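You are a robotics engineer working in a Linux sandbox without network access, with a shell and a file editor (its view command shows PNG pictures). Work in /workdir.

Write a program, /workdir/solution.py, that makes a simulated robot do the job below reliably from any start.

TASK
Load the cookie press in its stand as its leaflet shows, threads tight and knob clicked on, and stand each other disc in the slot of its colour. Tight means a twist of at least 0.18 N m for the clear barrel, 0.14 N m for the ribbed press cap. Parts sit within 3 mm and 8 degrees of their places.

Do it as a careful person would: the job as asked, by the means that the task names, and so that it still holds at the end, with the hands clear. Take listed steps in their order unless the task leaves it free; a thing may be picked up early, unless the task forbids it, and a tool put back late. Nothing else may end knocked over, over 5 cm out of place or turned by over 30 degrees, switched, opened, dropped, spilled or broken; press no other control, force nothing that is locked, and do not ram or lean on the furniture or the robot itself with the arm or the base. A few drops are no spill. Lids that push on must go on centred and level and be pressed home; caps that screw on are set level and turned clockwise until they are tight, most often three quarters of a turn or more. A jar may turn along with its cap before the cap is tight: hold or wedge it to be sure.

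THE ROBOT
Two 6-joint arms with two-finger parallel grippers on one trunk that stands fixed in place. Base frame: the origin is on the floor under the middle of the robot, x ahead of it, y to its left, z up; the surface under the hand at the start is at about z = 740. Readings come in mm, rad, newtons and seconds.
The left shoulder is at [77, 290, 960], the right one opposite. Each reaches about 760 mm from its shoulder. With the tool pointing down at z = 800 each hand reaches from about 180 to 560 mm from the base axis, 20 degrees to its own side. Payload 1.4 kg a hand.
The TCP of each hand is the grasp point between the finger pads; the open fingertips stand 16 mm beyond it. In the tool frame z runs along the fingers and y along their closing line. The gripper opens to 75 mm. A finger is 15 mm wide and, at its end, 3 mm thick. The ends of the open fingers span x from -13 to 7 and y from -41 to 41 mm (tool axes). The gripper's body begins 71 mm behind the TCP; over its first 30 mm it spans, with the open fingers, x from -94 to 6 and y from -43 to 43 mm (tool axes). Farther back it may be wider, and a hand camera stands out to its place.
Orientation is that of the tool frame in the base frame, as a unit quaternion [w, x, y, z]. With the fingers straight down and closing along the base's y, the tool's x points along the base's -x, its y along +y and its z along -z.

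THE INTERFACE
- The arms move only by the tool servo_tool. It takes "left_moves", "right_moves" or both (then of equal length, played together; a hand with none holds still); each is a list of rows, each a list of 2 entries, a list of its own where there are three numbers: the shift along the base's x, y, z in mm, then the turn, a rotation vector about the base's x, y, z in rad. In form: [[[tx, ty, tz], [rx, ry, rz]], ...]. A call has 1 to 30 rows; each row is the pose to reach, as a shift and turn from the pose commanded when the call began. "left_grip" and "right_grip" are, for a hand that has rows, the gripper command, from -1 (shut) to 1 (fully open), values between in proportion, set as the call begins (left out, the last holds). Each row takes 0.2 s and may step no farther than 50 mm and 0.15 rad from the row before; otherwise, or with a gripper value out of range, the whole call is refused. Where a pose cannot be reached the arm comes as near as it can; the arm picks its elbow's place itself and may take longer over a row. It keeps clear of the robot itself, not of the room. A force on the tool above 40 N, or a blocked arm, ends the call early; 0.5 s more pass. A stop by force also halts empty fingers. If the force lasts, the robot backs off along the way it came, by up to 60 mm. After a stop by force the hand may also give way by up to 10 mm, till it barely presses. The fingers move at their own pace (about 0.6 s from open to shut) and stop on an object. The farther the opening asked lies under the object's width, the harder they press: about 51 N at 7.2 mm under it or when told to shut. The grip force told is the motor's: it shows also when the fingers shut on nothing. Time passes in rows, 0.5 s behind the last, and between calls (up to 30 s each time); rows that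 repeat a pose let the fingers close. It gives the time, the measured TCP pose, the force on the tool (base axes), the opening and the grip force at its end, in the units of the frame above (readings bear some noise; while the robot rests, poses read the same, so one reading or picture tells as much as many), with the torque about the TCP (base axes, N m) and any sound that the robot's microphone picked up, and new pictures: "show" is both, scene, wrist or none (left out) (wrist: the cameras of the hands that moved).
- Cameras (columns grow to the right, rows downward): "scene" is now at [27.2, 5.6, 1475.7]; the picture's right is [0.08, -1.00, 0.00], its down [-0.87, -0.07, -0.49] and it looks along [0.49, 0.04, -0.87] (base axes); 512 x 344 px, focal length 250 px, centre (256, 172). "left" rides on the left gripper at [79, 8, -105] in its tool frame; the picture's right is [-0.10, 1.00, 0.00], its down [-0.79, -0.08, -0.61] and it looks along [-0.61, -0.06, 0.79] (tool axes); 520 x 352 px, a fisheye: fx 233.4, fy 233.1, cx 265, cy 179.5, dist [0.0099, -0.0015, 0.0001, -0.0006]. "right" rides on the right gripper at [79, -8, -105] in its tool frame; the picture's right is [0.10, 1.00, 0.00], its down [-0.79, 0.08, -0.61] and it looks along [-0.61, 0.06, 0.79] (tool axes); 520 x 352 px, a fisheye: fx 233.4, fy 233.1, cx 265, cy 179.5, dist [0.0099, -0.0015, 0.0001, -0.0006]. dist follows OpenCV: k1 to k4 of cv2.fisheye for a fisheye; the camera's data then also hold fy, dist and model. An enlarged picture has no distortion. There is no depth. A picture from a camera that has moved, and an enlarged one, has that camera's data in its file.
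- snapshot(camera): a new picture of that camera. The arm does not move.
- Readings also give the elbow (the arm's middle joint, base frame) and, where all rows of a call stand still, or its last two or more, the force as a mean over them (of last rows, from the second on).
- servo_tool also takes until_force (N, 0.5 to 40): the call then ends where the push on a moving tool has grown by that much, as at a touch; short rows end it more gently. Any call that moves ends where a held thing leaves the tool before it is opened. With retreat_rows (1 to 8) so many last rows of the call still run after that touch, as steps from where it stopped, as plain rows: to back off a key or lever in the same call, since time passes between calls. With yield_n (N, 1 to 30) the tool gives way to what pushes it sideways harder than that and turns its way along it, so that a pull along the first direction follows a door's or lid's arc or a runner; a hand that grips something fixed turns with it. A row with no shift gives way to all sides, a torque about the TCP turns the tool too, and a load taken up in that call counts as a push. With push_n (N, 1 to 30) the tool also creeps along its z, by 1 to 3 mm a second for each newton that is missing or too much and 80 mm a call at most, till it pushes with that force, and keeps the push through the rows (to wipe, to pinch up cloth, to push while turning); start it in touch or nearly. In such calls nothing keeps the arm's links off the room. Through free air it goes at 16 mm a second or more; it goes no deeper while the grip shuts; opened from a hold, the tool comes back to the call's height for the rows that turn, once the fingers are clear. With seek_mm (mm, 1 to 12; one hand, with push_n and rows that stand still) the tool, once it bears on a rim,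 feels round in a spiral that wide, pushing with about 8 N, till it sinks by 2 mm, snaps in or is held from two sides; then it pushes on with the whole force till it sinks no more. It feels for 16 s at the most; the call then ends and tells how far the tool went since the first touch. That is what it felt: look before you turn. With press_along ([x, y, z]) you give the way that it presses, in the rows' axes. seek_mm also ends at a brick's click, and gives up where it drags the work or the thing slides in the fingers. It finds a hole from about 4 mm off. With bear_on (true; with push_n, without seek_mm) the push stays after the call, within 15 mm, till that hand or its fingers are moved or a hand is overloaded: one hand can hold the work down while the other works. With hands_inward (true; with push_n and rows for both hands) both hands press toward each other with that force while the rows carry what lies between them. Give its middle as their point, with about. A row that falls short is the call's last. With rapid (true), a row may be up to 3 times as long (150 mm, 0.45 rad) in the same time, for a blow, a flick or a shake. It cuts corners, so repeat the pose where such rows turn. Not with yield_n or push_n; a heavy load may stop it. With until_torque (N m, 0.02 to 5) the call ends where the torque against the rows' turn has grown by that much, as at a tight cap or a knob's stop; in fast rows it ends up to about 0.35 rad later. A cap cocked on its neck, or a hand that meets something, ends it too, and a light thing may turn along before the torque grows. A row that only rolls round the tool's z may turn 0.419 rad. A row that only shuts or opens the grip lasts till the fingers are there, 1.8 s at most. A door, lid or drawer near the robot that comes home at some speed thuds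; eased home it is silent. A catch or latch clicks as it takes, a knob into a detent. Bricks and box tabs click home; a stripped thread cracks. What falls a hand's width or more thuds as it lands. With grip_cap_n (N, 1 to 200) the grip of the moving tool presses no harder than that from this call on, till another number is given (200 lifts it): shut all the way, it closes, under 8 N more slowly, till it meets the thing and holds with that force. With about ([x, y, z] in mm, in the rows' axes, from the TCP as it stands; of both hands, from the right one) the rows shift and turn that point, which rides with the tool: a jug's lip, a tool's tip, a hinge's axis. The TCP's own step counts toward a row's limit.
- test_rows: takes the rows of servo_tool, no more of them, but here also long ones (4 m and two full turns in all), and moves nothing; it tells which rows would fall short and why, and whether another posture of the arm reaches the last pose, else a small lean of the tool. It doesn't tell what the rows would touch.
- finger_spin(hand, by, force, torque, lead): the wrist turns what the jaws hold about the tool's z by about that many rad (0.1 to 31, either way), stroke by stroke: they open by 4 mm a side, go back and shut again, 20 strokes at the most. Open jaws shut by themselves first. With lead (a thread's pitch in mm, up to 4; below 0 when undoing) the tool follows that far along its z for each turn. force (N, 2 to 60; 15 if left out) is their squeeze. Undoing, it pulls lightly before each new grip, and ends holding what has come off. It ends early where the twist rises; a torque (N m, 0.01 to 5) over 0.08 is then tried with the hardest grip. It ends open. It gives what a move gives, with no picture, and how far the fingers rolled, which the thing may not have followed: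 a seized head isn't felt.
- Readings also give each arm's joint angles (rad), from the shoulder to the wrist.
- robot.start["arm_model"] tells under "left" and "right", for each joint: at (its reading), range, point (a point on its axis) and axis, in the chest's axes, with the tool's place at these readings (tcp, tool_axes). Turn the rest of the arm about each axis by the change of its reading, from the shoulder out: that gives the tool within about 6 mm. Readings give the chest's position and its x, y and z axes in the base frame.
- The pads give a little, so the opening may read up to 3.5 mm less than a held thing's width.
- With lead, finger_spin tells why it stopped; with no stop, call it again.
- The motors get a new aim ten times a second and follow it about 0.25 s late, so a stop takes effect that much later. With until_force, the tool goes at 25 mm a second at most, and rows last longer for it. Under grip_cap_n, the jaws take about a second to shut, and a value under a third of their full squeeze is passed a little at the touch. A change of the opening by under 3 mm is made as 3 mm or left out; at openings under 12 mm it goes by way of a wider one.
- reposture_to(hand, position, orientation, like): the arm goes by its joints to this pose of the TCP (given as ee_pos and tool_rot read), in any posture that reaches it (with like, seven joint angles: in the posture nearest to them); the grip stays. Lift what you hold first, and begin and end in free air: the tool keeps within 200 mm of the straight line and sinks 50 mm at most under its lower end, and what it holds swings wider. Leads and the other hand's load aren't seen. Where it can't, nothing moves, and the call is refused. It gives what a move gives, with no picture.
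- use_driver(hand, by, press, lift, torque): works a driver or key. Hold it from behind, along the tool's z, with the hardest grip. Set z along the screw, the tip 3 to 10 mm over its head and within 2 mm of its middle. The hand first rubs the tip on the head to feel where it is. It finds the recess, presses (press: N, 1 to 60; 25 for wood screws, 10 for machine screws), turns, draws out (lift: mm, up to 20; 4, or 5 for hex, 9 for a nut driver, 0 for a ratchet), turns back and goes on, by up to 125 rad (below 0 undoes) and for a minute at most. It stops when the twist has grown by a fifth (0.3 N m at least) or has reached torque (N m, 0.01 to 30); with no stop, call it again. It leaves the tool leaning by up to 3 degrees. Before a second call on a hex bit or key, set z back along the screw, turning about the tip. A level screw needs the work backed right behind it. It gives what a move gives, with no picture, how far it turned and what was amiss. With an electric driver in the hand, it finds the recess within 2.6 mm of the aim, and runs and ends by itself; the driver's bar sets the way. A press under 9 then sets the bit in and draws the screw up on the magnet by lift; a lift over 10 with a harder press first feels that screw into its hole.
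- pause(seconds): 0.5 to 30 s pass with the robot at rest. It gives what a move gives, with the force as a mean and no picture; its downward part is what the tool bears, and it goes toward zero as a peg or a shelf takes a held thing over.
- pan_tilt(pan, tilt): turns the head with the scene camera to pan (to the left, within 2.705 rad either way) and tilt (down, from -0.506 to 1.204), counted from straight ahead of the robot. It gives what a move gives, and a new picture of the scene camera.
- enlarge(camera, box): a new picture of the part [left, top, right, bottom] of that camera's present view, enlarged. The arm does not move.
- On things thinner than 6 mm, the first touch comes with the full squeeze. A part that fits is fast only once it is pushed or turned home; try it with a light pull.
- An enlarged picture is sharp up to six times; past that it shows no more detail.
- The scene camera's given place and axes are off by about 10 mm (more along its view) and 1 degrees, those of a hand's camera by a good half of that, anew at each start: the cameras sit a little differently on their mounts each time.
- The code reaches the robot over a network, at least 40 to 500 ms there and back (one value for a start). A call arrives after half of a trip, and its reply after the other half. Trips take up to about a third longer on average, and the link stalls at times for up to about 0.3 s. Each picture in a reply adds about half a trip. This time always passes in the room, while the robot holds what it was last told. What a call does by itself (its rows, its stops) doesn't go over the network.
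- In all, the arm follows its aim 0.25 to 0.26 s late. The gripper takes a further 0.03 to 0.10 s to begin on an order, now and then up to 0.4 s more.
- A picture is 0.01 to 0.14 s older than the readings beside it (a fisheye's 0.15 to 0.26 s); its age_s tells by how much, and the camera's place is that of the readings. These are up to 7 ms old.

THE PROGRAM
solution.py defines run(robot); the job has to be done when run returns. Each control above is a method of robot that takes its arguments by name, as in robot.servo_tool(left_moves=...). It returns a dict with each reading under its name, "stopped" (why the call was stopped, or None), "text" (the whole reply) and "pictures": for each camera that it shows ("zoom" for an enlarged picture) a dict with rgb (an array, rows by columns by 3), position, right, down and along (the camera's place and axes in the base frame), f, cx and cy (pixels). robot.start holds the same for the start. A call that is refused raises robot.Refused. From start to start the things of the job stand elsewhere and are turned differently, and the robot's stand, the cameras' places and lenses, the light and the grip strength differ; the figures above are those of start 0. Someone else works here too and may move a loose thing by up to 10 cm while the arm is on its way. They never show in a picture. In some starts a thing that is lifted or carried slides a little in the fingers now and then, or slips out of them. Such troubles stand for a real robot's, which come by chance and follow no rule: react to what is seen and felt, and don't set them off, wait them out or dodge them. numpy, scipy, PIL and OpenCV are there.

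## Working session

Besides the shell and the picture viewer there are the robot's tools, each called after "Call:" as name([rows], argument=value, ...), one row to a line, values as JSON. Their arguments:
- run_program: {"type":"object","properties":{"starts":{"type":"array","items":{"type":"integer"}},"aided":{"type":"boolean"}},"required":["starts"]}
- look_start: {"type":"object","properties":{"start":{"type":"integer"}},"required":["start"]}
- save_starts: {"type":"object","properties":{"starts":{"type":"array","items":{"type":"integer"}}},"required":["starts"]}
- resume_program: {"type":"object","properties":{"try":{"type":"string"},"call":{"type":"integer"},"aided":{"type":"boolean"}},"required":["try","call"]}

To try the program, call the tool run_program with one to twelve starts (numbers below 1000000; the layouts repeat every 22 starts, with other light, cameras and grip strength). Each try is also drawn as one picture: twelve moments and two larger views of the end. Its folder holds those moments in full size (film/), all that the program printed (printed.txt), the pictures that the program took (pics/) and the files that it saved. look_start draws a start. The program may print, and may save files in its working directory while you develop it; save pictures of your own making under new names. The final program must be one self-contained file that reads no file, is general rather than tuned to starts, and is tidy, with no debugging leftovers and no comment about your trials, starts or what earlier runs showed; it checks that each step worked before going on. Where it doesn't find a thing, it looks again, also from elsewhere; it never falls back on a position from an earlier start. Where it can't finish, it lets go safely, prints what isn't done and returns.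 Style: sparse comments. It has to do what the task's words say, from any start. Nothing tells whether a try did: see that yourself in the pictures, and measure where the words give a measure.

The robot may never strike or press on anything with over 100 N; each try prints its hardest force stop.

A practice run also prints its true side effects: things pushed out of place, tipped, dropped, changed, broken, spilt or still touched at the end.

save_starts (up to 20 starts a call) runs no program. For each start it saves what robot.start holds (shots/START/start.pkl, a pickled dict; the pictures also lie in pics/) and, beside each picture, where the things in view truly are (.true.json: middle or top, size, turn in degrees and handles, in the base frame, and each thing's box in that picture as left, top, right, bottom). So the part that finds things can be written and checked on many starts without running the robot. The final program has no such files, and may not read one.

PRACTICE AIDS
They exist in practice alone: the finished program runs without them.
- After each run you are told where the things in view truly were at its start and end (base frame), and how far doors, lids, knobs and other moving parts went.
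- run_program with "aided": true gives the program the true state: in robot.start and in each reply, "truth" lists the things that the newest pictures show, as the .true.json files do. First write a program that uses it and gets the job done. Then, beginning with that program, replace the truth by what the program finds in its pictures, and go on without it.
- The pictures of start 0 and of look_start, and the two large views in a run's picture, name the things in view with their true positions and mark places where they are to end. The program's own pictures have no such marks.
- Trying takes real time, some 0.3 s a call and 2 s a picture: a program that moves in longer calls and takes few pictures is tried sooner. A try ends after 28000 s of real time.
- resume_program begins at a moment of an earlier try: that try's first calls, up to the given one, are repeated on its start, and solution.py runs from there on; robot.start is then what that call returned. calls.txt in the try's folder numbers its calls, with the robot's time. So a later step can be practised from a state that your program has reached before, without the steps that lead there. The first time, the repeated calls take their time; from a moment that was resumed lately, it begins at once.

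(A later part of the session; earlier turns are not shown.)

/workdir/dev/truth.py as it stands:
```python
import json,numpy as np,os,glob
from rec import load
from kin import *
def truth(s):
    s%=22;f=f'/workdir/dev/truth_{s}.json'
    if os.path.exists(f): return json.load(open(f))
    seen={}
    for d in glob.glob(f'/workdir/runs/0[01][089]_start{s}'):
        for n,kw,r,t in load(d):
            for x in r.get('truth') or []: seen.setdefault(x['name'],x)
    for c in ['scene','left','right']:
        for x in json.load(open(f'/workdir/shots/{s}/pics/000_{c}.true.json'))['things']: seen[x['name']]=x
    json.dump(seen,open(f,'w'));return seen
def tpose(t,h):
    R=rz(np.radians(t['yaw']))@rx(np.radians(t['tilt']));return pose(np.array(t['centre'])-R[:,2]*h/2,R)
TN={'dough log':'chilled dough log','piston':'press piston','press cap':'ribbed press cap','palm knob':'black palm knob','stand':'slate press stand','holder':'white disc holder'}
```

```bash
cd /workdir && cat src/arm.py src/kin.py src/cam.py
```

```text
from shape import *

TABLE = 740.0
LOW = np.array([-2.3, -1.45, -1.5, -3.05, -1.48, -2.03])
HIGH = np.array([2.3, 2.0, 1.42, -0.06, 1.48, 2.03])
SAG = np.array([0.0, 0.0003, 0.002, 0.009, 0.009, 0.0])
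STIFFNESS = np.array([80.0, 80, 80, 10, 10, 10])
DRAG = np.array([0, 1.5, 0, 0, 0, 0]) / 1000
PRESLIDE = np.array([6.0, 4, 4, 5, 4, 6]) / 1000
PLAY = np.array([1.5, 3.0, 3.0, 6.0, 4.0, 4.0]) / 1000
PLAY_SPAN = np.array([0.05, 0.35, 0.35, 0.3, 0.15, 0.1])
JOLT = np.array([1.5, 1.5, 1.5, 3.5, 3.5, 4.0]) / 1000
BACKLASH = 0.0023
WRIST_BEARS = 1.7


class Trouble(Exception):
    """A step didn't come out as it should."""


def gravity(side, q):
    T, points, axes = fk(side, q)
    masses = [(1.0, (points[1] + points[2]) / 2, 2), (0.9, (points[2] + points[3]) / 2, 3), (0.4, points[3], 4),
              (0.35, points[4], 5), (0.75, points[4] + 70 * T[:3, 2], 6)]
    lever = np.array([sum(m * (c - points[j]) for m, c, k in masses if j < k) for j in range(6)])
    return 9.81e-3 * (np.cross(UP, lever) * axes).sum(1)


def jacobian(side, q):
    T, points, axes = fk(side, q)
    return np.vstack([np.cross(axes, T[:3, 3] - points).T, axes.T])


def pressing(side, q, force):
    """The lead of the joints that presses the tool down; what the wrist can't bear becomes a push outward."""
    J = jacobian(side, q)[:3] / 1000
    down, outward = -force * J[2], np.array([np.cos(q[0]), np.sin(q[0]), 0]) @ J
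    excess = max(down[3] - WRIST_BEARS, 0)
    return (down + excess * outward / max(-outward[3], 0.1)) / STIFFNESS


def blend(A, B, t):
    return nudge(A, t * between(A, B))


class Belief:
    """Kalman filter over the errors of both arms and of the head camera, and over the stand's place."""
    ARM = {'left': 0, 'right': 18}
    HEAD, STAND = slice(36, 42), slice(42, 48)

    def __init__(self):
        arm = np.r_[np.radians([1.2, 0.8, 1.2, 2.5, 2.5, 2.5]), PLAY, 1, 1, 1, np.radians([0.4] * 3)]
        self.x = np.zeros(48)
        self.P = np.diag(np.r_[arm, arm, 10, 10, 14, np.radians([1.2] * 3), np.zeros(6)]**2)
        self.stand0 = None

    def stand(self, x=None):
        return nudge(self.stand0, (self.x if x is None else x)[self.STAND])

    def reset_stand(self, T):
        self.stand0 = T
        self.x[self.STAND] = 0
        self.P[self.STAND] = self.P[:, self.STAND] = 0
        self.P[self.STAND, self.STAND] = spread(30, 0.5, 0.05, 10)

    def loosen_stand(self, mm, degrees):
        self.P[self.STAND, self.STAND] += spread(mm, 0, 0, degrees)

    def travelled(self, side, dq):
        """Play in the joints is forgotten as they move."""
        i = self.ARM[side] + np.arange(6, 12)
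        keep = np.exp(-np.abs(dq) / PLAY_SPAN)
        self.x[i] *= keep
        self.P[i] *= keep[:, None]
        self.P[:, i] *= keep
        self.P[i, i] += (1 - keep**2) * PLAY**2

    def touched(self, side):
        """A contact may push the joints through their play."""
        i = self.ARM[side] + np.arange(6, 12)
        self.P[i, i] += JOLT**2

    def sight(self, camera, place, own):
        """Prepares a sighting of a part at place(x), unsure by own. Gives its covariance and the update."""
        x0 = np.r_[self.x, np.zeros(6)]
        P = np.zeros((54, 54))
        P[:48, :48], P[48:, 48:] = self.P, own
        now = camera(x0)

        def linear(x):
            def seen(y):
                return now @ inv(camera(y)) @ nudge(place(y), y[48:])
            T = seen(x)
            return T, np.array([between(T, seen(x + d)) for d in 1e-4 * np.eye(54)]).T * 1e4

        H0 = linear(x0)[1]
        ray = np.r_[(place(x0) - now)[:3, 3], 0, 0, 0]
        floor = spread(0.1, 0.1, 0.08, 0.05) + np.outer(ray, ray) * (1.5e-5 * np.linalg.norm(ray))**2
        S0 = H0 @ P @ H0.T + floor

        def update(fix):
            x = x0
            for _ in range(3):
                T, H = linear(x)
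                S = H @ P @ H.T + floor
                K = P @ H.T @ np.linalg.inv(S)
                x = x0 + K @ (between(T, fix.T) + H @ (x - x0))
            gained = np.linalg.inv(fix.cov) - np.linalg.inv(S0)
            after = P - K @ (S - np.linalg.inv(np.linalg.inv(S) + gained)) @ K.T
            self.x, self.P = x[:48], (after + after.T)[:48, :48] / 2
            return nudge(place(x), x[48:])
        return S0, update


class Arm:
    """One arm, moved and read in true coordinates."""

    def __init__(self, robot, side, belief):
        self.robot, self.side, self.belief = robot, side, belief
        self.sign = 1 if side == 'left' else -1
        self.q = self.command = None
        self.trail = [0.0]
        self.take(robot.start)
        self.lens = View(robot.start['pictures'][side])
        self.mount = inv(self.read) @ self.lens.T
        self.lag = np.array([1, -1])[:, None] * np.array([7, 4, 10, 9, 7, 6]) / 1000
        self.way = np.zeros(6)
        self.load = self.palette = None
        self.parked = False

    def take(self, reply):
        w, *xyz = reply[self.side + '_tool_rot']
        self.read = pose(reply[self.side + '_ee_pos'], Rotation.from_quat([*xyz, w]).as_matrix())
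        a = np.delete(reply[self.side + '_joint angles'], 2) - np.pi / 2 * np.array([0, 0, 1, 1, 1, 0])
        q = a * [-self.sign, 1, 1, 1, self.sign, self.sign]
        J = jacobian(self.side, q)[:3]
        q = q + J.T @ np.linalg.solve(J @ J.T + 200**2 * np.eye(3), self.read[:3, 3] - fk(self.side, q)[0][:3, 3])
        if self.q is not None:
            motor, q[0] = q[0], self.q[0]
            for back in self.trail:
                q[0] = np.clip(q[0], motor + back - BACKLASH, motor + back + BACKLASH)
            self.trail = [0.0]
            self.belief.travelled(self.side, q - self.q)
        self.q, self.width, self.reply = q, reply[self.side + '_width'], reply
        self.bend = SAG * gravity(self.side, q)
        return reply

    def errors(self, x=None):
        e = (self.belief.x if x is None else x)[Belief.ARM[self.side]:][:18]
        return e[:6] + e[6:12], pose(e[12:15], rot(e[15:]))

    def tool(self, x=None):
        offset, end = self.errors(x)
        return fk(self.side, self.q + self.bend + offset)[0] @ end

    def camera(self, x=None):
        return self.tool(x) @ self.mount

    def tool_at(self, q, rough=False):
        offset, end = self.errors()
        return fk(self.side, q + (self.bend if rough else SAG * gravity(self.side, q)) + offset)[0] @ end

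    def joints(self, T, rough=False):
        """Joint readings that put the tool truly at T, and the reach left over in mm."""
        offset, end = self.errors()
        q, spare = ik(self.side, T @ inv(end), 2.0)
        return q - offset - (self.bend if rough else SAG * gravity(self.side, q - offset)), spare

    def to_read(self, direction):
        return fk(self.side, self.q)[0][:3, :3] @ self.tool()[:3, :3].T @ direction

    def sync(self):
        """Makes the commanded pose known again."""
        T = fk(self.side, self.q)[0]
        x, y, z, w = Rotation.from_matrix(T[:3, :3]).as_quat()
        like = np.insert(self.q * [-self.sign, 1, 1, 1, self.sign, self.sign]
                         + np.pi / 2 * np.array([0, 0, 1, 1, 1, 0]), 2, 0)
        try:
            self.take(self.robot.reposture_to(hand=self.side, position=T[:3, 3].tolist(),
                                              orientation=[float(a) for a in (w, x, y, z)], like=like.tolist()))
        except self.robot.Refused:
            pass
        self.command = T

    def aim(self):
        if self.command is None:
            self.sync()
        return self.command

    def send(self, poses, grip=None, **options):
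        chain = [self.aim()]
        for T in poses:
            step = between(chain[-1], T)
            n = int(max(np.linalg.norm(step[:3]) / 48, np.linalg.norm(step[3:]) / 0.145)) + 1
            chain += [blend(chain[-1], T, k / n) for k in range(1, n + 1)]
        if grip is not None:
            options[self.side + '_grip'] = float(np.clip(grip / 37.5 - 1, -1, 1))
        for i in range(1, len(chain), 30):
            rows = [between(chain[i - 1], T).reshape(2, 3).tolist() for T in chain[i:i + 30]]
            reply = self.take(self.robot.servo_tool(**{self.side + '_moves': rows}, **options))
            if reply['stopped'] or 'out of reach' in reply['text']:
                self.command = None
                return reply
        self.command = chain[-1]
        return reply

    def band(self, q):
        """How far each joint's command must lead it, up or down, before it slides."""
        return self.lag + np.array([[1], [-1]]) * DRAG * np.abs(gravity(self.side, q))

    def follow(self, path, hold=0, free=True, press=0.0, insist=False, **options):
        """Runs through joint readings, one a row, leading each joint by the lag that its friction causes."""
        lead, last, origin, poses = ik(self.side, self.aim())[0] - self.q, self.q, self.q, []
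        if np.abs(lead).max() > 0.15:
            lead = np.zeros(6)
        for q, force in zip(path, np.broadcast_to(press, len(path))):
            high, low = self.band(q)
            change = (q - last) * (high - low) / PRESLIDE
            if insist:
                high, low = np.maximum(high, lead), np.minimum(low, lead)
            lead = np.clip(lead + change, low, high)
            self.way = np.clip(self.way + (q - last) / 0.006, -1, 1)
            poses.append(fk(self.side, np.clip(q + lead + pressing(self.side, q, force), LOW - 0.02, HIGH + 0.02))[0])
            last = q
        self.trail = [q[0] - last[0] for q in path[-30:]]
        reply = self.send(poses + poses[-1:] * hold, **options)
        if free and hold and not np.any(press) and self.command is not None:
            for j in np.flatnonzero((np.abs(self.q - origin) > 0.008) & (np.abs(self.way) > 0.99)):
                self.lag[int(self.way[j] < 0), j] += 0.35 * np.clip(last[j] - self.q[j], -0.01, 0.01)
            self.lag[0] = np.maximum(self.lag[0], self.lag[1] + 0.002)
        return reply

    def relax(self):
        """Takes the strain off the joints, so that they don't creep on."""
        return self.send([fk(self.side, self.q + self.lag.mean(0))[0]])

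    def straight(self, goals, step=12.0, turn=0.06):
        """Joint readings along straight lines through true poses."""
        path, last = [], self.tool()
        for T in goals:
            d = between(last, T)
            n = int(max(np.linalg.norm(d[:3]) / step, np.linalg.norm(d[3:]) / turn)) + 1
            path += [self.joints(blend(last, T, k / n))[0] for k in range(1, n + 1)]
            last = T
        return path

    def go(self, *goals, step=12.0, turn=0.06, **options):
        self.aim()
        return self.follow(self.straight(goals, step, turn), **options)

    def swing(self, stops, pace=1.0, **options):
        """Through joint readings by the joints, easing in and out."""
        self.aim()
        fine = [self.q]
        for q in stops:
            fine += list(np.linspace(fine[-1], q, 21)[1:])
        poses = [fk(self.side, q)[0] for q in fine]
        steps = np.array([between(a, b) for a, b in zip(poses, poses[1:])])
        cost = np.r_[0, np.cumsum(np.maximum(np.linalg.norm(steps[:, :3], axis=1) / 40,
                                             np.linalg.norm(steps[:, 3:], axis=1) / 0.13) + 1e-6)] / pace
        n = int(cost[-1]) + 2
        ease = np.minimum(np.minimum(np.arange(n) + 1, n - np.arange(n)) / 2, 1)
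        at = np.cumsum(ease) / ease.sum() * cost[-1]
        return self.follow(np.array([np.interp(at, cost, a) for a in np.array(fine).T]).T, **options)

    def dipped(self, point, z):
        """The joint readings at which the shoulder alone has brought a point of the tool to height z."""
        q = self.q.copy()
        for _ in range(3):
            p = apply(self.tool_at(q), point)
            _, places, axes = fk(self.side, q)
            q[1] += (z - p[2]) / np.cross(axes[1], p - places[1])[2]
        return q

    def trim(self, point, goal, within, tries, dipping=False):
        """Brings a point of the tool over the goal, or onto the arc that dips to it, by the joints that stick least."""
        for left in range(tries, -1, -1):
            q = self.dipped(point, goal[2]) if dipping else self.q
            p = apply(self.tool_at(q), point)
            d = (goal - p)[:2]
            if np.linalg.norm(d) <= within or not left:
                return np.linalg.norm(d)
            _, places, axes = fk(self.side, q)
            dq = np.zeros(6)
            dq[[0, 3]] = np.linalg.lstsq(np.cross(axes, p - places)[[0, 3], :2].T, d, rcond=0.1)[0]
            self.follow([self.q + dq], hold=1, free=False, insist=True)

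    def dip(self, point, z):
        """Lowers by the shoulder alone, whose arc stays true however it sticks and slips."""
        q = self.dipped(point, z)
        rows = int(abs(q[1] - self.q[1]) / 0.007) + 2
        return self.follow(np.linspace(self.q, q, rows)[1:], hold=2, free=False, insist=True)

    def grip(self, width, rows=1, **options):
        return self.send([self.aim()] * rows, grip=width, **options)

    def view(self, picture):
        return View(picture, self.camera())

    def wide(self):
        return self.view(self.robot.snapshot(camera=self.side)['pictures'][self.side])

    def close_up(self, points, least=90):
        """An enlarged picture that holds these points of the base frame."""
        self.lens.T = self.camera()
        uv = self.lens.px(np.atleast_2d(points))
        half = np.clip(np.ptp(uv, axis=0).max() / 2 + 10, least / 2, 140)
        middle = np.clip((uv.min(0) + uv.max(0)) / 2, half, [self.lens.w - half, self.lens.h - half])
        box = np.r_[middle - half, middle + half].round().tolist()
        return self.view(self.robot.enlarge(camera=self.side, box=box)['pictures']['zoom'])

    def blocks(self):
        return placed(self.tool(), finger_blocks(self.width))

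    def find_fingers(self):
        """Finds the fingers in the hand's own picture, which tells where its camera truly sits."""
        shape, tool = finger_shape(self.width), self.tool()
        view = self.close_up(apply(tool, [[0, -55, -25], [0, 55, -25], [0, 0, 35]]))
        starts = [s for depth in (-12, -6, 0, 6, 12)
                  for s in slide(shape, view, pose(depth * view.T[:3, 2]) @ tool, 16, keep=1)]
        fixes = [refine(shape, [view], T, spread(6, 6, 0.6, 0.6), reaches=(3, 2, 1, 0.6, 0.4, 0.4), guess=tool)
                 for _, T in sorted(starts, key=lambda s: -s[0])[:3]]
        best = max(fixes, key=lambda f: f.count)
        if best.support > 0.7:
            self.mount = inv(best.T) @ view.T
        return best.support > 0.7


def search(shape, view, T, prior, blocks=(), radius=None, others=(), plain=False, rough=False):
    """Fits a part that may be some way off its expected pose T, or off one of the others."""
    radius = radius or float(np.clip(3 * np.sqrt(np.linalg.eigvalsh(prior[:3, :3])[-1]), 7, 60))
    ray = view.rays([view.w / 2, view.h / 2])
    deep = np.sqrt(ray @ prior[:3, :3] @ ray)
    starts = sorted((s for S in (T, *others) for k in ((0, -1.3, 1.3) if deep > 1.5 else (0,))
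                     for s in slide(shape, view, pose(k * deep * ray) @ S, radius, blocks, 2, plain)), key=lambda s: -s[0])
    reaches = [r for r in (6, 4, 2.5) if r < radius / 3] + ([3, 2.5] if rough else [1.8, 1.8, 1.2, 0.8, 0.5, 0.5])
    fixes = [refine(shape, [view], S, prior, blocks, reaches, T, plain)
             for score, S in starts[:4] if score > 0.7 * starts[0][0]]
    return max(fixes, key=lambda f: f.count, default=Fix(T, prior, 0.0, 0, 9.0))


def swivelled(T, about, degrees):
    return [pose(about, rz(np.radians(a))) @ pose(-about) @ T for a in degrees]
import numpy as np
from scipy.spatial.transform import Rotation

UP = np.array([0.0, 0.0, 1.0])
DOWN = np.diag([-1.0, 1.0, -1.0])


def rot(v):
    return Rotation.from_rotvec(v).as_matrix()


def rotvec(R):
    return Rotation.from_matrix(R).as_rotvec()


def pose(p=(0, 0, 0), R=None):
    T = np.eye(4)
    T[:3, 3] = p
    if R is not None:
        T[:3, :3] = R
    return T


def inv(T):
    return pose(-T[:3, :3].T @ T[:3, 3], T[:3, :3].T)


def apply(T, P):
    return np.asarray(P, float) @ T[:3, :3].T + T[:3, 3]


def rx(a):
    c, s = np.cos(a), np.sin(a)
    return np.array([[1, 0, 0], [0, c, -s], [0, s, c]])


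def ry(a):
    c, s = np.cos(a), np.sin(a)
    return np.array([[c, 0, s], [0, 1, 0], [-s, 0, c]])


def rz(a):
    c, s = np.cos(a), np.sin(a)
    return np.array([[c, -s, 0], [s, c, 0], [0, 0, 1]])


def hand(yaw, tilt):
    return rz(np.radians(yaw)) @ ry(-np.radians(tilt)) @ DOWN


UPPER, FORE, WRIST = 264.0, np.hypot(245, 60), 74.0
BEND = np.arctan2(60, 245)
TCP = np.array([44.0, 0.0, 166.3])
SH = {'left': np.array([60., 300, 960]), 'right': np.array([60., -300, 960])}


def fk(side, q):
    """q: swing, shoulder, elbow, pitch, yaw, roll; all zero with upper arm upright, forearm level, tool down."""
    R = rz(q[0])
    p = SH[side] + R @ [20, 0, 0]
    pts, axes = [SH[side], p], [UP, R[:, 1]]
    for a, link in zip(q[1:4], ([0, 0, UPPER], [245, 0, 60], [0, 0, -WRIST])):
        R = R @ ry(a)
        p = p + R @ link
        pts.append(p)
        axes.append(R[:, 1])
    axes[4] = R[:, 0]
    R = R @ rx(q[4])
    pts.append(p)
    axes.append(R[:, 2])
    R = R @ rz(q[5]) @ DOWN
    return pose(p + R @ TCP, R), np.array(pts), np.array(axes)


def ik(side, T, slack=0.0):
    """Joint angles for a pose, drawn in to keep some slack in the elbow, and the reach left over in mm."""
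    R = T[:3, :3]
    w = T[:3, 3] - R @ TCP - SH[side]
    q0 = np.arctan2(w[1], w[0])
    M = rz(-q0) @ R @ DOWN
    q4 = -np.arcsin(np.clip(M[1, 2], -1, 1))
    pitch = np.arctan2(M[0, 2], M[2, 2])
    q5 = np.arctan2(M[1, 0], M[1, 1])
    r = np.hypot(w[0], w[1]) - 20 + WRIST * np.sin(pitch)
    h = w[2] + WRIST * np.cos(pitch)
    d = min(np.hypot(r, h), UPPER + FORE - slack)
    inner = np.arccos(np.clip((UPPER**2 + FORE**2 - d * d) / (2 * UPPER * FORE), -1, 1))
    q1 = np.arctan2(r, h) - np.arccos(np.clip((UPPER**2 + d * d - FORE**2) / (2 * UPPER * d), -1, 1))
    q2 = np.pi / 2 + BEND - inner
    return np.array([q0, q1, q2, pitch - q1 - q2, q4, q5]), UPPER + FORE - np.hypot(r, h)
from kin import *
import cv2


class View:
    """A picture with its lens; T is the camera's pose in whatever frame the caller works in."""

    def __init__(self, pic, T=None):
        self.rgb = np.asarray(pic['rgb'])
        self.f, self.fy = pic['f'], pic.get('fy', pic['f'])
        self.c = np.array([pic['cx'], pic['cy']]) - 0.5
        self.k = pic['dist'] if pic.get('model') == 'fisheye' else None
        u, _, vt = np.linalg.svd(np.array([pic['right'], pic['down'], pic['along']]).T)
        self.T = pose(pic['position'], u @ vt) if T is None else T
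        self.h, self.w = self.rgb.shape[:2]

    def lens(self, P):
        x, y, z = P[..., 0], P[..., 1], P[..., 2]
        if self.k is None:
            s = 1 / np.maximum(z, 1.0)
        else:
            r = np.hypot(x, y) + 1e-9
            t = np.arctan2(r, z)
            s = t * (1 + np.polyval([*self.k[::-1], 0], t * t)) / r
        return np.stack([self.f * s * x, self.fy * s * y], -1) + self.c

    def px(self, P):
        return self.lens(apply(inv(self.T), P))

    def rays(self, uv):
        m = (np.asarray(uv, float) - self.c) / [self.f, self.fy]
        if self.k is None:
            d = np.concatenate([m, np.ones_like(m[..., :1])], -1)
        else:
            r = np.linalg.norm(m, axis=-1, keepdims=True) + 1e-9
            t = r
            for _ in range(4):
                t = r / (1 + np.polyval([*self.k[::-1], 0], t * t))
            d = np.concatenate([m / r * np.sin(t), np.cos(t)], -1)
        return d / np.linalg.norm(d, axis=-1, keepdims=True) @ self.T[:3, :3].T

    def hit(self, uv, z):
        d = self.rays(uv)
        return self.T[:3, 3] + d * ((z - self.T[2, 3]) / d[..., 2:])
```

```bash
cd /workdir && cat src/fit.py src/shape.py
```

```text
from cam import *
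from scipy.spatial import ConvexHull, cKDTree

# colour directions in which the inner side of an edge stands out
BRIGHT = np.array([1, 1, 1]) / 1.7
DARK = -BRIGHT
RED = np.array([1, -2, 1]) / 2.0
GREEN = -RED
WARM = np.array([1, 0, -1]) / 1.2
COOL = -WARM
ANY = np.zeros(3)


def edge(P, along, out, colour, weight=1.0):
    """Rows of: point, tangent, outward direction, colour direction, weight."""
    P = np.atleast_2d(P)
    return np.hstack([P] + [np.broadcast_to(np.asarray(a, float), (len(P), k))
                            for a, k in ((along, 3), (out, 3), (colour, 3), (weight, 1))])


def line(a, b, out, colour, n=8, weight=1.0):
    a, b = np.asarray(a, float), np.asarray(b, float)
    t = np.linspace(0.08, 0.92, n)[:, None]
    return edge(a + t * (b - a), (b - a) / np.linalg.norm(b - a), out, colour, weight)


def outline(corners, colour, n=8, weight=1.0):
    c = np.asarray(corners, float)
    return np.vstack([line(a, b, np.cross(b - a, UP) / np.linalg.norm(b - a), colour, n, weight)
                      for a, b in zip(c, np.roll(c, -1, 0))])


def spokes(n, start=0.0):
    a = start + np.arange(n) * 2 * np.pi / n
    return np.stack([np.cos(a), np.sin(a), 0 * a], 1)


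def circle(r, z, colour, n=48, at=(0, 0), weight=1.0):
    u = spokes(n)
    return edge(r * u + [*at, z], np.cross(UP, u), u, colour, weight)


def hexagon(flats, z, at=(0, 0)):
    return spokes(6, np.pi / 6) * flats / np.sqrt(3) + [*at, z]


def flanks(r, z0, z1, eye, colour, n=10, weight=1.0):
    """The two outlines of an upright cylinder as seen from eye."""
    d = max(np.hypot(*eye[:2]), r * 1.001)
    rows = []
    for s in (-1, 1):
        u = spokes(1, np.arctan2(eye[1], eye[0]) + s * np.arccos(r / d))[0]
        rows.append(line(r * u + z0 * UP, r * u + z1 * UP, u, colour, n, weight))
    return np.vstack(rows)


def moved(T, E):
    R = T[:3, :3]
    return np.hstack([apply(T, E[:, :3]), E[:, 3:6] @ R.T, E[:, 6:9] @ R.T, E[:, 9:]])


def solid(points):
    return np.unique(ConvexHull(points).equations.round(5), axis=0)


def prism(corners, z0, z1):
    return solid(np.array([[c[0], c[1], z] for c in corners for z in (z0, z1)]))


def drum(r, z0, z1):
    return prism(spokes(20) * r, z0, z1)


def placed(T, solids):
    return [s @ inv(T) for s in solids]


def hidden(P, eye, solids):
    out = np.zeros(len(P), bool)
    for s in solids:
        a = s[:, :3] @ eye + s[:, 3]
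        b = (P - eye) @ s[:, :3].T
        t = -a / np.where(np.abs(b) < 1e-9, 1e-9, b)
        enter = np.where(b < 0, t, 0).max(1)
        leave = np.where(b >= 0, t, 1).min(1)
        out |= np.maximum(enter, 0) < np.minimum(leave, 1)
    return out


def in_picture(view, T, E, blocks):
    """The edges of a part at T that the view can see, with their pixels and pixel normals."""
    eye = view.T[:3, 3]
    C = inv(view.T) @ T
    Pc = apply(C, E[:, :3])
    uv = view.lens(Pc)
    ok = (uv > 3).all(1) & (uv < [view.w - 4, view.h - 4]).all(1) & (Pc[:, 2] > 0.5 * np.linalg.norm(Pc, axis=1))
    ok[ok] = ~hidden(apply(T, E[ok, :3]), eye, blocks)
    E, Pc, uv = E[ok], Pc[ok], uv[ok]
    d = view.lens(Pc + 0.2 * E[:, 3:6] @ C[:3, :3].T) - uv
    n = np.stack([d[:, 1], -d[:, 0]], 1) / (np.linalg.norm(d, axis=1, keepdims=True) + 1e-9)
    n *= np.sign(((view.lens(Pc + 0.2 * E[:, 6:9] @ C[:3, :3].T) - uv) * n).sum(1, keepdims=True) + 1e-12)
    return E, uv, n


def smooth(view, sigma, evened=False):
    """The blurred picture; evened, an edge in the shade counts nearly as much as in the light."""
    key = round(sigma, 1), evened
    store = view.__dict__.setdefault('blurred', {})
    if key not in store:
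        image = cv2.GaussianBlur(view.rgb.astype(np.float32), (0, 0), key[0])
        store[key] = 22 * np.sqrt(image + 6) if evened else image
    return store[key]


def sample(image, uv):
    flat = uv.reshape(-1, 2).astype(np.float32)
    pad = -len(flat) % 256
    grid = np.vstack([flat, np.zeros((pad, 2), np.float32)]).reshape(-1, 256, 2)
    got = cv2.remap(image, grid, None, cv2.INTER_LINEAR, borderMode=cv2.BORDER_REPLICATE)
    return got.reshape(len(flat) + pad, -1)[:len(flat)].reshape(*uv.shape[:-1], -1)


def contrast(step, colour):
    """How well a colour step, inside less outside, suits each edge."""
    free = ~colour.any(-1)
    return np.where(free, np.linalg.norm(step, axis=-1) * 0.7, (step * colour).sum(-1))


def match(view, E, uv, n, reach):
    """Offset in pixels along each normal to the likeliest edge, and that edge's strength."""
    half = 3 if view.f > 600 else 2
    s = np.arange(-2 * np.ceil(reach) - half - 1, 2 * np.ceil(reach) + half + 2) / 2
    profile = sample(smooth(view, 0.3 * half if reach < 6 else 1.2, True), uv[:, None] + s[:, None] * n[:, None])
    g = contrast(profile[:, :-2 * half] - profile[:, 2 * half:], E[:, None, 9:12])
    s = s[half:-half]
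    peak = (g[:, 1:-1] >= g[:, :-2]) & (g[:, 1:-1] > g[:, 2:])
    merit = np.where(peak, np.sqrt(np.maximum(g[:, 1:-1], 0)) * np.exp(-(s[1:-1] / reach)**2), 0)
    k = merit.argmax(1) + 1
    a, b, c = (g[np.arange(len(g)), k + j] for j in (-1, 0, 1))
    shift = np.clip(0.5 * (a - c) / np.minimum(a - 2 * b + c, -1e-6), -1, 1)
    return s[k] + 0.5 * shift, np.where(merit.max(1) > 0, b, 0)


def nudge(T, x):
    """T shifted by x[:3] and turned by x[3:] about its own origin, both in the outer frame."""
    return pose(T[:3, 3] + x[:3], rot(x[3:]) @ T[:3, :3])


def between(A, B):
    return np.r_[B[:3, 3] - A[:3, 3], rotvec(B[:3, :3] @ A[:3, :3].T)]


def spread(xy, z, tilt, yaw):
    return np.diag(np.array([xy, xy, z, *np.radians([tilt, tilt, yaw])])**2)


class Fix:
    def __init__(self, T, cov, support, count, rms):
        self.T, self.cov, self.support, self.count, self.rms = T, cov, support, count, rms


def visible(shape, view, T, blocks):
    eye = apply(inv(T), view.T[:3, 3])
    E = shape.edges(eye)
    E = E[E[:, 12] > 0]
    return in_picture(view, T, E[~hidden(E[:, :3], eye, shape.solids)], blocks)


def refine(shape, views, T, prior, blocks=(), reaches=(4, 2.5, 1.5, 1.0, 0.6, 0.6), guess=None, plain=False):
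    """Fits a part's edges to pictures. reaches are search widths in mm; prior is the covariance about guess."""
    guess = T if guess is None else guess
    info0 = np.linalg.inv(prior)
    fix = Fix(T, prior, 0.0, 0, 9.0)
    for reach in reaches:
        J, r, w, scale = [], [], [], []
        for v in views:
            E, uv, n = visible(shape, v, T, blocks)
            if len(E) < 4:
                continue
            P = apply(T, E[:, :3])
            per_mm = v.f / np.median(np.linalg.norm(P - v.T[:3, 3], axis=1))
            width = max(reach * per_mm, 1.6)
            if reach < 0.7 or plain:
                E[:, 9:12] = ANY
            off, strength = match(v, E, uv, n, width)
            G = np.stack([((v.px(P + 0.1 * a) - uv) * n).sum(1) * 10 for a in np.eye(3)], 1)
            J.append(np.hstack([G, np.cross(P - T[:3, 3], G)]))
            r.append(off)
            w.append(E[:, 12] * np.clip((strength - 3) / 12, 0, 1))
            scale.append(np.full(len(E), width * 0.3))
        if not J:
            return fix
        J, r, w, scale = map(np.concatenate, (J, r, w, scale))
        x = np.zeros(6)
        for _ in range(6):
            e = (r - J @ x) / scale
            k = w / (1 + e * e)**2 / scale**2 * 0.25
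            info = J.T @ (J * k[:, None]) + info0
            x = np.linalg.solve(info, J.T @ (k * r) + info0 @ between(T, guess))
        T = nudge(T, x)
        good = (np.abs(e) < 1.5) & (w > 0.2)
        fix = Fix(T, np.linalg.inv(info), good.mean(), int(good.sum()),
                  float(np.sqrt(np.mean((e * scale)[good]**2))) if good.any() else 9.0)
    return fix


def slide(shape, view, T, radius, blocks=(), keep=3, plain=False):
    """Poses, shifted across the line of sight by up to radius mm, at which the part's edges suit the picture best."""
    E, uv, n = visible(shape, view, T, blocks)
    if len(E) < 8:
        return []
    pick = np.linspace(0, len(E) - 1, min(len(E), 160)).astype(int)
    E, n = E[pick], n[pick]
    P = apply(T, E[:, :3])
    sight = P.mean(0) - view.T[:3, 3]
    depth = np.linalg.norm(sight)
    a = np.cross(sight, view.T[:3, 1])
    a /= np.linalg.norm(a)
    b = np.cross(sight / depth, a)
    step = max(radius / 14, 1.2 * depth / view.f)
    grid = np.arange(-np.ceil(radius / step), np.ceil(radius / step) + 1) * step
    shifts = grid[:, None, None] * a + grid[None, :, None] * b
    uv = view.px(P + shifts[:, :, None])
    width = step * view.f / depth
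    image = smooth(view, 0.6 * width, True)
    g = contrast(sample(image, uv - width * n) - sample(image, uv + width * n), E[:, 9:12] * (not plain))
    score = (np.tanh(g / 30) @ E[:, 12] / E[:, 12].sum()).astype(np.float32)
    tops = np.argwhere(score >= cv2.dilate(score, np.ones((5, 5))))
    tops = sorted(tops, key=lambda i: -score[tuple(i)])[:keep]
    return [(float(score[tuple(i)]), pose(shifts[tuple(i)]) @ T) for i in tops]
from fit import *

BLUE = np.array([-0.3, 0, 1.2])
OLIVE = np.array([-1.4, 2.2, -0.8])


class Shape:
    """Edges and hiding solids of a part, about its upright z axis with the origin in its foot."""

    def __init__(self):
        self.fixed, self.creases, self.walls, self.solids = [], [], [], []

    def crease(self, E, n1, n2, inner=BRIGHT, weight=0.6):
        """An edge between two faces: an outline where only one is seen, a fold where both are."""
        faces = [np.broadcast_to(np.asarray(n, float), (len(E), 3)) for n in (n1, n2)]
        self.creases.append((E, *faces, inner, weight))

    def rim(self, r, z, colour, side=(1, 0), top=(0, 1), inner=BRIGHT, weight=0.6, n=48):
        u = spokes(n)
        self.crease(circle(r, z, colour, n), u * side[0] + UP * side[1], u * top[0] + UP * top[1], inner, weight)

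    def edges(self, eye):
        rows = list(self.fixed) + [flanks(r, z0, z1, eye, c, n) for r, z0, z1, c, n in self.walls]
        for E, n1, n2, inner, weight in self.creases:
            E = E.copy()
            a, b = (((eye - E[:, :3]) * n).sum(1) > 0 for n in (n1, n2))
            E[a != b, 6:9] = (n1 + n2)[a != b]
            E[a & b, 6:9] = (n1 - n2)[a & b]
            E[a & b, 9:12] = inner
            E[:, 12] *= np.where(a & b, weight, a | b)
            rows.append(E)
        return np.vstack(rows)


class Group:
    def __init__(self, members):
        self.members = members
        self.solids = [s for shape, T in members for s in placed(T, shape.solids)]

    def edges(self, eye):
        return np.vstack([moved(T, shape.edges(apply(inv(T), eye))) for shape, T in self.members])


def box_sides(shape, corners, z0, z1, colour, n, inner=BRIGHT, weight=0.6, foot=0.5):
    c = np.asarray(corners, float)[:, :2]
    c = np.c_[c, np.zeros(len(c))]
    normals = np.cross(np.roll(c, -1, 0) - c, UP)
    normals /= np.linalg.norm(normals, axis=1, keepdims=True)
    for i, (a, b) in enumerate(zip(c, np.roll(c, -1, 0))):
        shape.crease(line(a + z1 * UP, b + z1 * UP, normals[i], colour, n), normals[i], UP, inner, weight)
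        if foot:
            shape.crease(line(a + z0 * UP, b + z0 * UP, normals[i], colour, n, foot), normals[i], -UP, inner, weight)
            shape.crease(line(a + z0 * UP, a + z1 * UP, normals[i], colour, 4), normals[i], normals[i - 1], ANY, 0.3)


def ring_shape(flats=56.5, h=21., bore=24.6, ledge=6.5, hole=19.4):
    s = Shape()
    box_sides(s, hexagon(flats, 0), 0, h, RED, 8, weight=1.0)
    u = spokes(48)
    s.crease(circle(bore, h, ANY), -u, UP, BRIGHT, 1.0)
    s.fixed.append(circle(hole, ledge, ANY, 24, weight=0.3))
    a, b = spokes(12, np.pi / 6), spokes(12, np.pi / 3)
    outer = np.where(np.arange(12) % 2, flats / 2, flats / np.sqrt(3))[:, None] * a * 0.985
    inner = a * (bore + 1.2)
    s.solids = [prism([outer[i - 1], outer[i], inner[i], inner[i - 1]], 0.3, h - 0.3) for i in range(12)]
    return s


def disc_shape(colour, r=24., h=3., c=0.6):
    s = Shape()
    s.rim(r - c, h, colour, (1, 1), weight=0.4)
    s.rim(r, h - c, colour, (1, 0), (1, 1), weight=0)
    s.rim(r, c, colour, (1, 0), (1, -1), weight=0)
    s.rim(r - c, 0, colour, (1, -1), (0, -1), weight=0)
    s.solids = [drum(r - 1.2, 0.4, h - 0.4)]
    return s


def cap_shape(r=29.05, h=17., c=2., hole=6.45):
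    s = Shape()
    s.rim(r - c, h, RED, (1, 1), inner=ANY, weight=0.4)
    s.rim(r, h - c, RED, (1, 0), (1, 1))
    s.rim(r, 0, RED, (1, 0), (0, -1), ANY)
    s.walls.append((r, 0, h - c, RED, 4))
    s.fixed.append(circle(hole, h, -RED, 16))
    s.solids = [drum(r - 2.5, 0.3, h - 0.5)]
    return s


def knob_shape(r=18.7, z0=14.1, z1=23.0, stem=11.4):
    s = Shape()
    s.rim(r, z1, DARK, (1, 0), (0.45, 1), weight=0.7)
    s.rim(r, z0, DARK, (1, 0), (0, -1), ANY)
    s.rim(stem, 0, DARK, (1, 0), (0, -1), ANY, n=32)
    s.walls += [(r, z0, z1, DARK, 4), (stem, 0, z0, DARK, 5)]
    s.solids = [drum(r - 0.4, z0 + 0.3, z1 - 0.3)]
    return s


def dough_shape(r=19.5, h=50., c=2.5):
    s = Shape()
    s.rim(r - c, h, OLIVE, (1, 1), weight=0.7)
    s.rim(r, h - c, OLIVE, (1, 0), (1, 1), weight=0.2)
    s.rim(r, c, OLIVE, (1, 0), (1, -1), weight=0)
    s.rim(r - c, 0, OLIVE, (1, -1), (0, -1), ANY)
    s.walls.append((r, c, h - c, OLIVE, 14))
    return s


def piston_shape(r=20., foot=6.6, rod=6., neck=67., tip=4., h=78.):
    s = Shape()
    s.rim(r, foot, BLUE, weight=0.5)
    s.rim(r, 0, BLUE, (1, 0), (0, -1), ANY)
    s.walls += [(r, 0, foot, BLUE, 3), (rod, foot, neck, ANY, 16), (tip, neck + 1, h - 1, ANY, 5)]
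    s.rim(rod, neck, ANY, (1, 0), (1, 1), ANY, n=16)
    s.rim(tip, h - 1, ANY, (1, 0), (1, 1), ANY, n=16)
    s.solids = [drum(rod - 0.2, foot, neck - 0.3), drum(tip - 0.2, neck, h - 1.3)]
    return s


def barrel_shape(r=24., bore=21., h=95.):
    s = Shape()
    s.rim(r, h, BLUE, inner=ANY, weight=0.4)
    s.rim(r, 0, BLUE, (1, 0), (0, -1), ANY, 0.4)
    s.fixed += [circle(bore, z, ANY, 32, weight=0.4) for z in (0, h)]
    s.walls += [(r, 10, h - 10, BLUE, 18), (bore, 10, h - 10, BLUE, 10)]
    return s


def barrel_outline(r=24., h=95.):
    """What shows of the clear barrel where it lies on the table."""
    s = Shape()
    s.rim(r, h, BLUE, weight=0)
    s.rim(r, 0, BLUE, (1, 0), (0, -1), weight=0)
    s.walls.append((r - 1.7, 8, h - 8, BLUE, 18))
    return s


def finger_shape(width, xf=5., xb=-6., zt=15.6, x1=-21.3, z1=1., x2=-49., z2=-34., toe=2.34, t0=2.82, x3=5.1, z3=-11.1, t3=6.54,
                 x4=5.3, t4=15.06, gap=-0.12):
    s = Shape()
    for k in (-1, 1):
        def at(x, t, z):
            return [x, k * (width / 2 + gap + t + toe * (zt - z) / 60), z]
        s.fixed += [line(at(xb, 0, zt), at(x1, 0, z1), [-1, 0, 1], DARK, 10),
                    line(at(x1, 0, z1), at(x2, 0, z2), [-1, 0, 1], DARK, 10),
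                    line(at(xf, 0, zt), at(xb, 0, zt), [0, 0, 1], DARK, 6),
                    line(at(xf, 0, zt), at(xf, t0, zt), [0, 0, 1], DARK, 3),
                    line(at(xf, t0, zt), at(x3, t3, z3), [0, k, 0], DARK, 10),
                    line(at(x3, t3, z3), at(x4, t4, -34), [0, k, 0], DARK, 10)]
    return s


def rectangle(a, b, at=(0, 0)):
    return np.array([[-a, -b, 0], [a, -b, 0], [a, b, 0], [-a, b, 0]], float) + [*at, 0]


DECK, SOCKET = 22.0, np.array([-85.05, 0.0, 22.0])
SLOTS = 5.05 + 35.04 * np.arange(4)


def stand_shape():
    s = Shape()
    s.fixed = [outline(hexagon(68.3, 30, SOCKET[:2]), BRIGHT, 10), outline(hexagon(56.85, 30, SOCKET[:2]), DARK, 10)]
    for x, colour in zip(SLOTS, (WARM, RED, COOL, WARM)):
        s.fixed.append(circle(10.1, DECK, colour, 16, (x, -36)))
        s.fixed += [line([x + 2.6 * k, -22.7, DECK], [x + 2.6 * k, 22.7, DECK], [k, 0, 0], DARK, 6, 0.4)
                    for k in (-1, 1)]
    box_sides(s, rectangle(140, 48), 0, DECK, COOL, 14, weight=0.4, foot=0)
    inner, outer = (hexagon(flats, 0, SOCKET[:2]) for flats in (57.8, 67.4))
    s.solids = [prism([outer[i - 1], outer[i], inner[i], inner[i - 1]], DECK - 1, 29.7) for i in range(6)]
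    s.solids.append(prism(rectangle(139, 47), 0, DECK - 0.4))
    return s


def finger_blocks(width):
    """What the hand hides, a little enlarged, in the tool frame."""
    tip = [(7, -1, 17.5), (-8, -1, 17.5), (7, 4.5, 17.5), (-8, 4.5, 17.5)]
    knee = [(7, -0.5, -11), (-33, -0.5, -11), (7, 9, -11), (-33, 9, -11)]
    root = [(8, 0, -72), (-84, 0, -72), (8, 36, -72), (-84, 36, -72)]
    blocks = [solid([(x, k * (width / 2 + t), z) for x, t, z in part])
              for k in (-1, 1) for part in (tip + knee, knee + root)]
    return blocks + [prism(rectangle(55, 85, (-45, 0)), -150, -61)]
```

```bash
cd /workdir && . dev/env && cat dev/rec.py dev/slides.py dev/sub.py dev/tr.py dev/refit.py; for d in runs/025_start24 runs/025_start28 runs/025_start23; do grep -n -A14 "plan palm" $d/notes.txt | tail -1 >/dev/null; awk '/plan palm/{f=1} f&&/pressed|down|seated|dipped/{print} /plan (star|heart|fish|shell)/{if(f)exit}' $d/notes.txt | cut -c1-170; echo; done
```

```text
import pickle,os
class Rec:
    """Wraps the robot and stores every call and reply."""
    def __init__(s,robot):
        s._r=robot;s.start=robot.start;s.Refused=robot.Refused;s.n=0;s.time=robot.start['time_s'];s.tag=None
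        s._f=open('log.pkl','wb');pickle.dump(('start',{},robot.start,None),s._f);s._f.flush()
    def __getattr__(s,name):
        f=getattr(s._r,name)
        def call(**kw):
            s.n+=1;r=f(**kw);s.time=r.get('time_s',s.time)
            pickle.dump((name,kw,r,s.tag),s._f);s._f.flush();s.tag=None
            return r
        return call
def load(d):
    out=[]
    with open(d+'/log.pkl','rb') as f:
        while True:
            try: out.append(pickle.load(f))
            except EOFError: return out
import sys,glob,re;sys.path[:0]=['/workdir/src']
from kin import *
from rec import load
from truth import TN
for d in sorted(g for p in sys.argv[1:] for g in glob.glob('/workdir/runs/'+p)):
    log=load(d);out=[];N=[l.split() for l in open(d+'/notes.txt')]
    for j,w in enumerate(N):
        if w[2]=='plan':
            k=3 if w[3]=='piston' else 4;name=' '.join(w[3:k+1]);side=w[k+1];kind=w[k+2]
        if w[2]=='gripped':
            i=int(w[0]);rel=[]
            for n,kw,r,t in log[i:i+5]:
                x=[x for x in r.get('truth') or [] if x['name']==TN.get(name,name)]
                if side+'_ee_pos' in r and x:
                    ww,*v=r[side+'_tool_rot'];T=pose(r[side+'_ee_pos'],Rotation.from_quat([*v,ww]).as_matrix())
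                    rel.append(apply(inv(T),x[0]['centre']))
                if r.get('stopped') or len(rel)>2 or n=='enlarge': break
            if len(rel)>1:
                m=[np.linalg.norm(p-rel[0]) for p in rel[1:]]
                if max(m)>4.5: out.append('%d %s/%s %s'%(i,name.split()[-1 if 'disc' not in name else 0],kind,np.round(m).astype(int).tolist()))
    print(d.split('/')[-1],'; '.join(out))
def sub(f,a,b):
    s=open(f).read();assert s.count(a)==1,(f,a[:60],s.count(a));open(f,'w').write(s.replace(a,b))
def swap(f,start,end,b):
    s=open(f).read();assert s.count(start)==1,(f,start,s.count(start));i=s.index(start);k=s.index(end,i+1) if end else len(s)
    open(f,'w').write(s[:i]+b+s[k:])
import sys,numpy as np
from rec import load
log=load('/workdir/runs/'+sys.argv[1]);a,b=int(sys.argv[2]),int(sys.argv[3]);side=sys.argv[4]
for i in range(a,min(b+1,len(log))):
    k,kw,r,t=log[i]
    tr=[x for x in r.get('truth') or [] if any(n in x['name'] for n in sys.argv[5:])]
    print(i,k[:5],r.get(side+'_ee_pos',''),r.get(side+'_width',''),r.get(side+'_force',''),' '.join('%s%s t%s'%(x['name'][:5],[int(c) for c in x['centre']],x.get('tilt')) for x in tr),(r.get('stopped') or '')[:30])
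import sys,pickle,glob;sys.path[:0]=['/workdir/src','/workdir/dev']
from job import *
from devjob import fmt
from bundle import crop
from PIL import Image
def records(pat):
    for d in sorted(glob.glob('/workdir/runs/'+pat)):
        try: f=open(d+'/fits.pkl','rb')
        except FileNotFoundError: continue
        while True:
            try: n,name,vd,T,was,blocks,*more=pickle.load(f)
            except EOFError: break
            v=View.__new__(View);v.__dict__.update(vd)
            yield d.split('/')[-1],n,name,v,T,was,blocks,(more[0] if more else {})
P=make_parts()
262   516 dipped [-0.6 -0.0 -10.1|-1.2 0.9 -0.0] [-4.6, -2.6, -0.7]
263   517 down [0.3 -0.8 1.4|-0.1 -0.0 -0.2] [0.6, 1.9, -0.2] []
264   519 pressed [-0.1 -1.0 0.5|-0.1 -0.1 -0.1] [4.5, 3.2, 4.3] []
265   520 pressed 6 [-0.7 -1.0 -1.6|-0.2 0.3 -0.0] [-0.5, -0.7, 6.5] []
266   522 pressed 11 [-1.3 -1.2 -3.4|-0.3 0.5 0.0] [1.0, 0.0, 11.5] []
267   523 pressed 15 [-2.7 -1.1 -4.8|-0.5 0.8 0.1] [1.4, 1.2, 16.4] []
268   525 pressed 18 [-3.1 -1.7 -5.4|-0.7 0.9 -0.1] [0.6, 1.1, 19.2] ['heard: snap']
272   529 seated palm knob sup 0.84/77 [-0.7 -0.6 0.4|0.2 -0.3 -0.0]

264   477 dipped [-0.2 -0.4 -9.0|-0.8 0.8 -0.1] [-2.2, -1.0, 0.4]
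265   478 down [0.2 0.3 2.6|-0.3 0.1 -0.1] [4.0, 3.3, 0.6] []
266   480 pressed [-0.4 0.3 1.5|-0.2 0.3 0.1] [5.4, 4.2, 3.6] []
267   481 pressed 6 [-1.2 0.2 0.4|0.0 0.2 0.2] [0.7, 1.3, 5.2] []
268   482 pressed 11 [-2.1 -0.6 -2.5|-0.3 0.6 0.0] [-1.6, -0.6, 12.2] []
269   484 pressed 15 [-3.1 -0.9 -4.3|-0.5 1.1 0.1] [-1.3, -0.3, 15.3] []
270   486 pressed 18 [-3.3 -0.5 -4.6|-0.4 1.3 0.0] [-3.2, -0.8, 20.2] ['heard: snap']
274   489 seated palm knob sup 0.76/72 [-0.6 -0.6 0.8|-0.3 -0.0 0.0]

308   538 set down [-0.2 -1.4 0.7|0.0 0.1 -0.2]
326   569 dipped [2.9 -0.2 0.0|-0.1 -0.7 -0.0] [-4.3, 1.1, 1.6]
334   578 dipped [1.6 -0.2 0.4|-0.1 -0.5 -0.2] [-2.7, 0.9, 1.2]
343   588 dipped [2.7 -0.0 -0.3|-0.0 -0.4 0.1] [-8.8, 2.5, -0.1]
353   599 dipped [3.4 0.4 0.3|-0.1 -0.7 0.1] [0.0, 0.4, 3.2]
363   610 dipped [-1.5 -1.2 -9.5|0.1 1.2 -0.2] [-6.7, 1.5, -0.5]
364   611 down [-0.1 -0.4 2.3|0.1 -0.1 0.1] [7.8, -1.5, 1.3] []
365   612 pressed [-1.9 0.1 0.8|0.1 0.2 -0.1] [0.9, -0.8, 1.4] []
366   614 pressed 6 [-1.9 -0.1 -1.4|0.1 0.7 -0.1] [1.9, -0.7, 8.4] []
367   615 pressed 11 [-2.5 0.0 -3.6|0.2 1.0 -0.1] [-0.5, 0.0, 10.8] []
368   617 pressed 15 [-4.1 0.4 -5.7|0.3 1.5 -0.1] [0.9, -1.1, 15.9] []
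369   618 pressed 18 [-4.9 0.6 -5.8|0.2 1.3 -0.1] [4.4, -1.4, 16.2] []
385   645 pressed 6 [-1.3 -0.3 -2.4|0.1 0.5 -0.1] [-1.1, -0.2, 4.8] ['stops so far: 1']
386   646 pressed 11 [-3.2 -0.2 -4.7|0.1 0.7 -0.2] [4.3, -1.3, 12.4] ['stops so far: 1']
404   675 pressed 6 [-0.9 -0.0 -1.9|-0.0 0.3 0.0] [4.2, -1.2, 7.2] ['stops so far: 2']
405   676 pressed 11 [-2.4 0.3 -4.9|0.1 0.8 -0.0] [0.3, -0.6, 13.2] ['stops so far: 2']
406   678 pressed 15 [-3.3 0.5 -4.8|0.1 0.8 0.0] [5.2, -0.2, 12.1] ['stops so far: 2']
```

```bash
cd /workdir && . dev/env && grep -h "TROUBLE" runs/0[0-2]*/notes.txt | cut -c11- | sort | uniq -c | sort -rn | head -30; grep -l "left the\|slip" runs/0*/notes.txt; python3 dev/slides.py '02[3-5]_*' | awk 'NF>1'
```

```text
     10 TROUBLE the clear barrel is not where it was
      6 TROUBLE no free way for the arm
      3 TROUBLE the nozzle ring does not go in
      3 TROUBLE stopped in row 4 (left hand): the arm was blocked; the commanded pose is now the measured one
      3 TROUBLE no way to take the nozzle ring to its place
      2 TROUBLE the fish disc is not where it was
      2 TROUBLE the dough log is not in sight
      2 TROUBLE stopped in row 6 (left hand): the held thing left the tool; the commanded pose is now the measured one
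      1 TROUBLE the thread of the clear barrel does not take
      1 TROUBLE the star disc is not in its seat
      1 TROUBLE the press cap is not where it was
      1 TROUBLE the nozzle ring is not where it was
      1 TROUBLE the holder is not where it was
      1 TROUBLE the dough log is not where it was
      1 TROUBLE the clear barrel does not go in
      1 TROUBLE stopped in row 9 (right hand): the held thing left the tool; the commanded pose is now the measured one
      1 TROUBLE stopped in row 4 (right hand): the held thing left the tool; the commanded pose is now the measured one
      1 TROUBLE no way to take the heart disc to its place
      1 TROUBLE no way to take the clear barrel to its place
      1 TROUBLE Trouble('the tree disc is not where it was')
      1 TROUBLE Trouble('the dough log is not where it was')
      1 TROUBLE Trouble('stopped in row 6 (right hand): the force on the tool passed its limit at 40 N (the readings are from after the stop); the commanded pose is now the measured one')
      1 TROUBLE Trouble('stopped in row 10 (right hand): the arm was blocked; the commanded pose is now the measured one')
runs/024_start11/notes.txt
runs/025_start35/notes.txt
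runs/025_start37/notes.txt
runs/025_start41/notes.txtTraceback (most recent call last):
  File "/workdir/dev/slides.py", line 6, in <module>
    log=load(d);out=[];N=[l.split() for l in open(d+'/notes.txt')]
  File "/workdir/dev/rec.py", line 16, in load
    with open(d+'/log.pkl','rb') as f:
         ~~~~^^^^^^^^^^^^^^^^^^^
FileNotFoundError: [Errno 2] No such file or directory: '/workdir/runs/023_start0/log.pkl'
```

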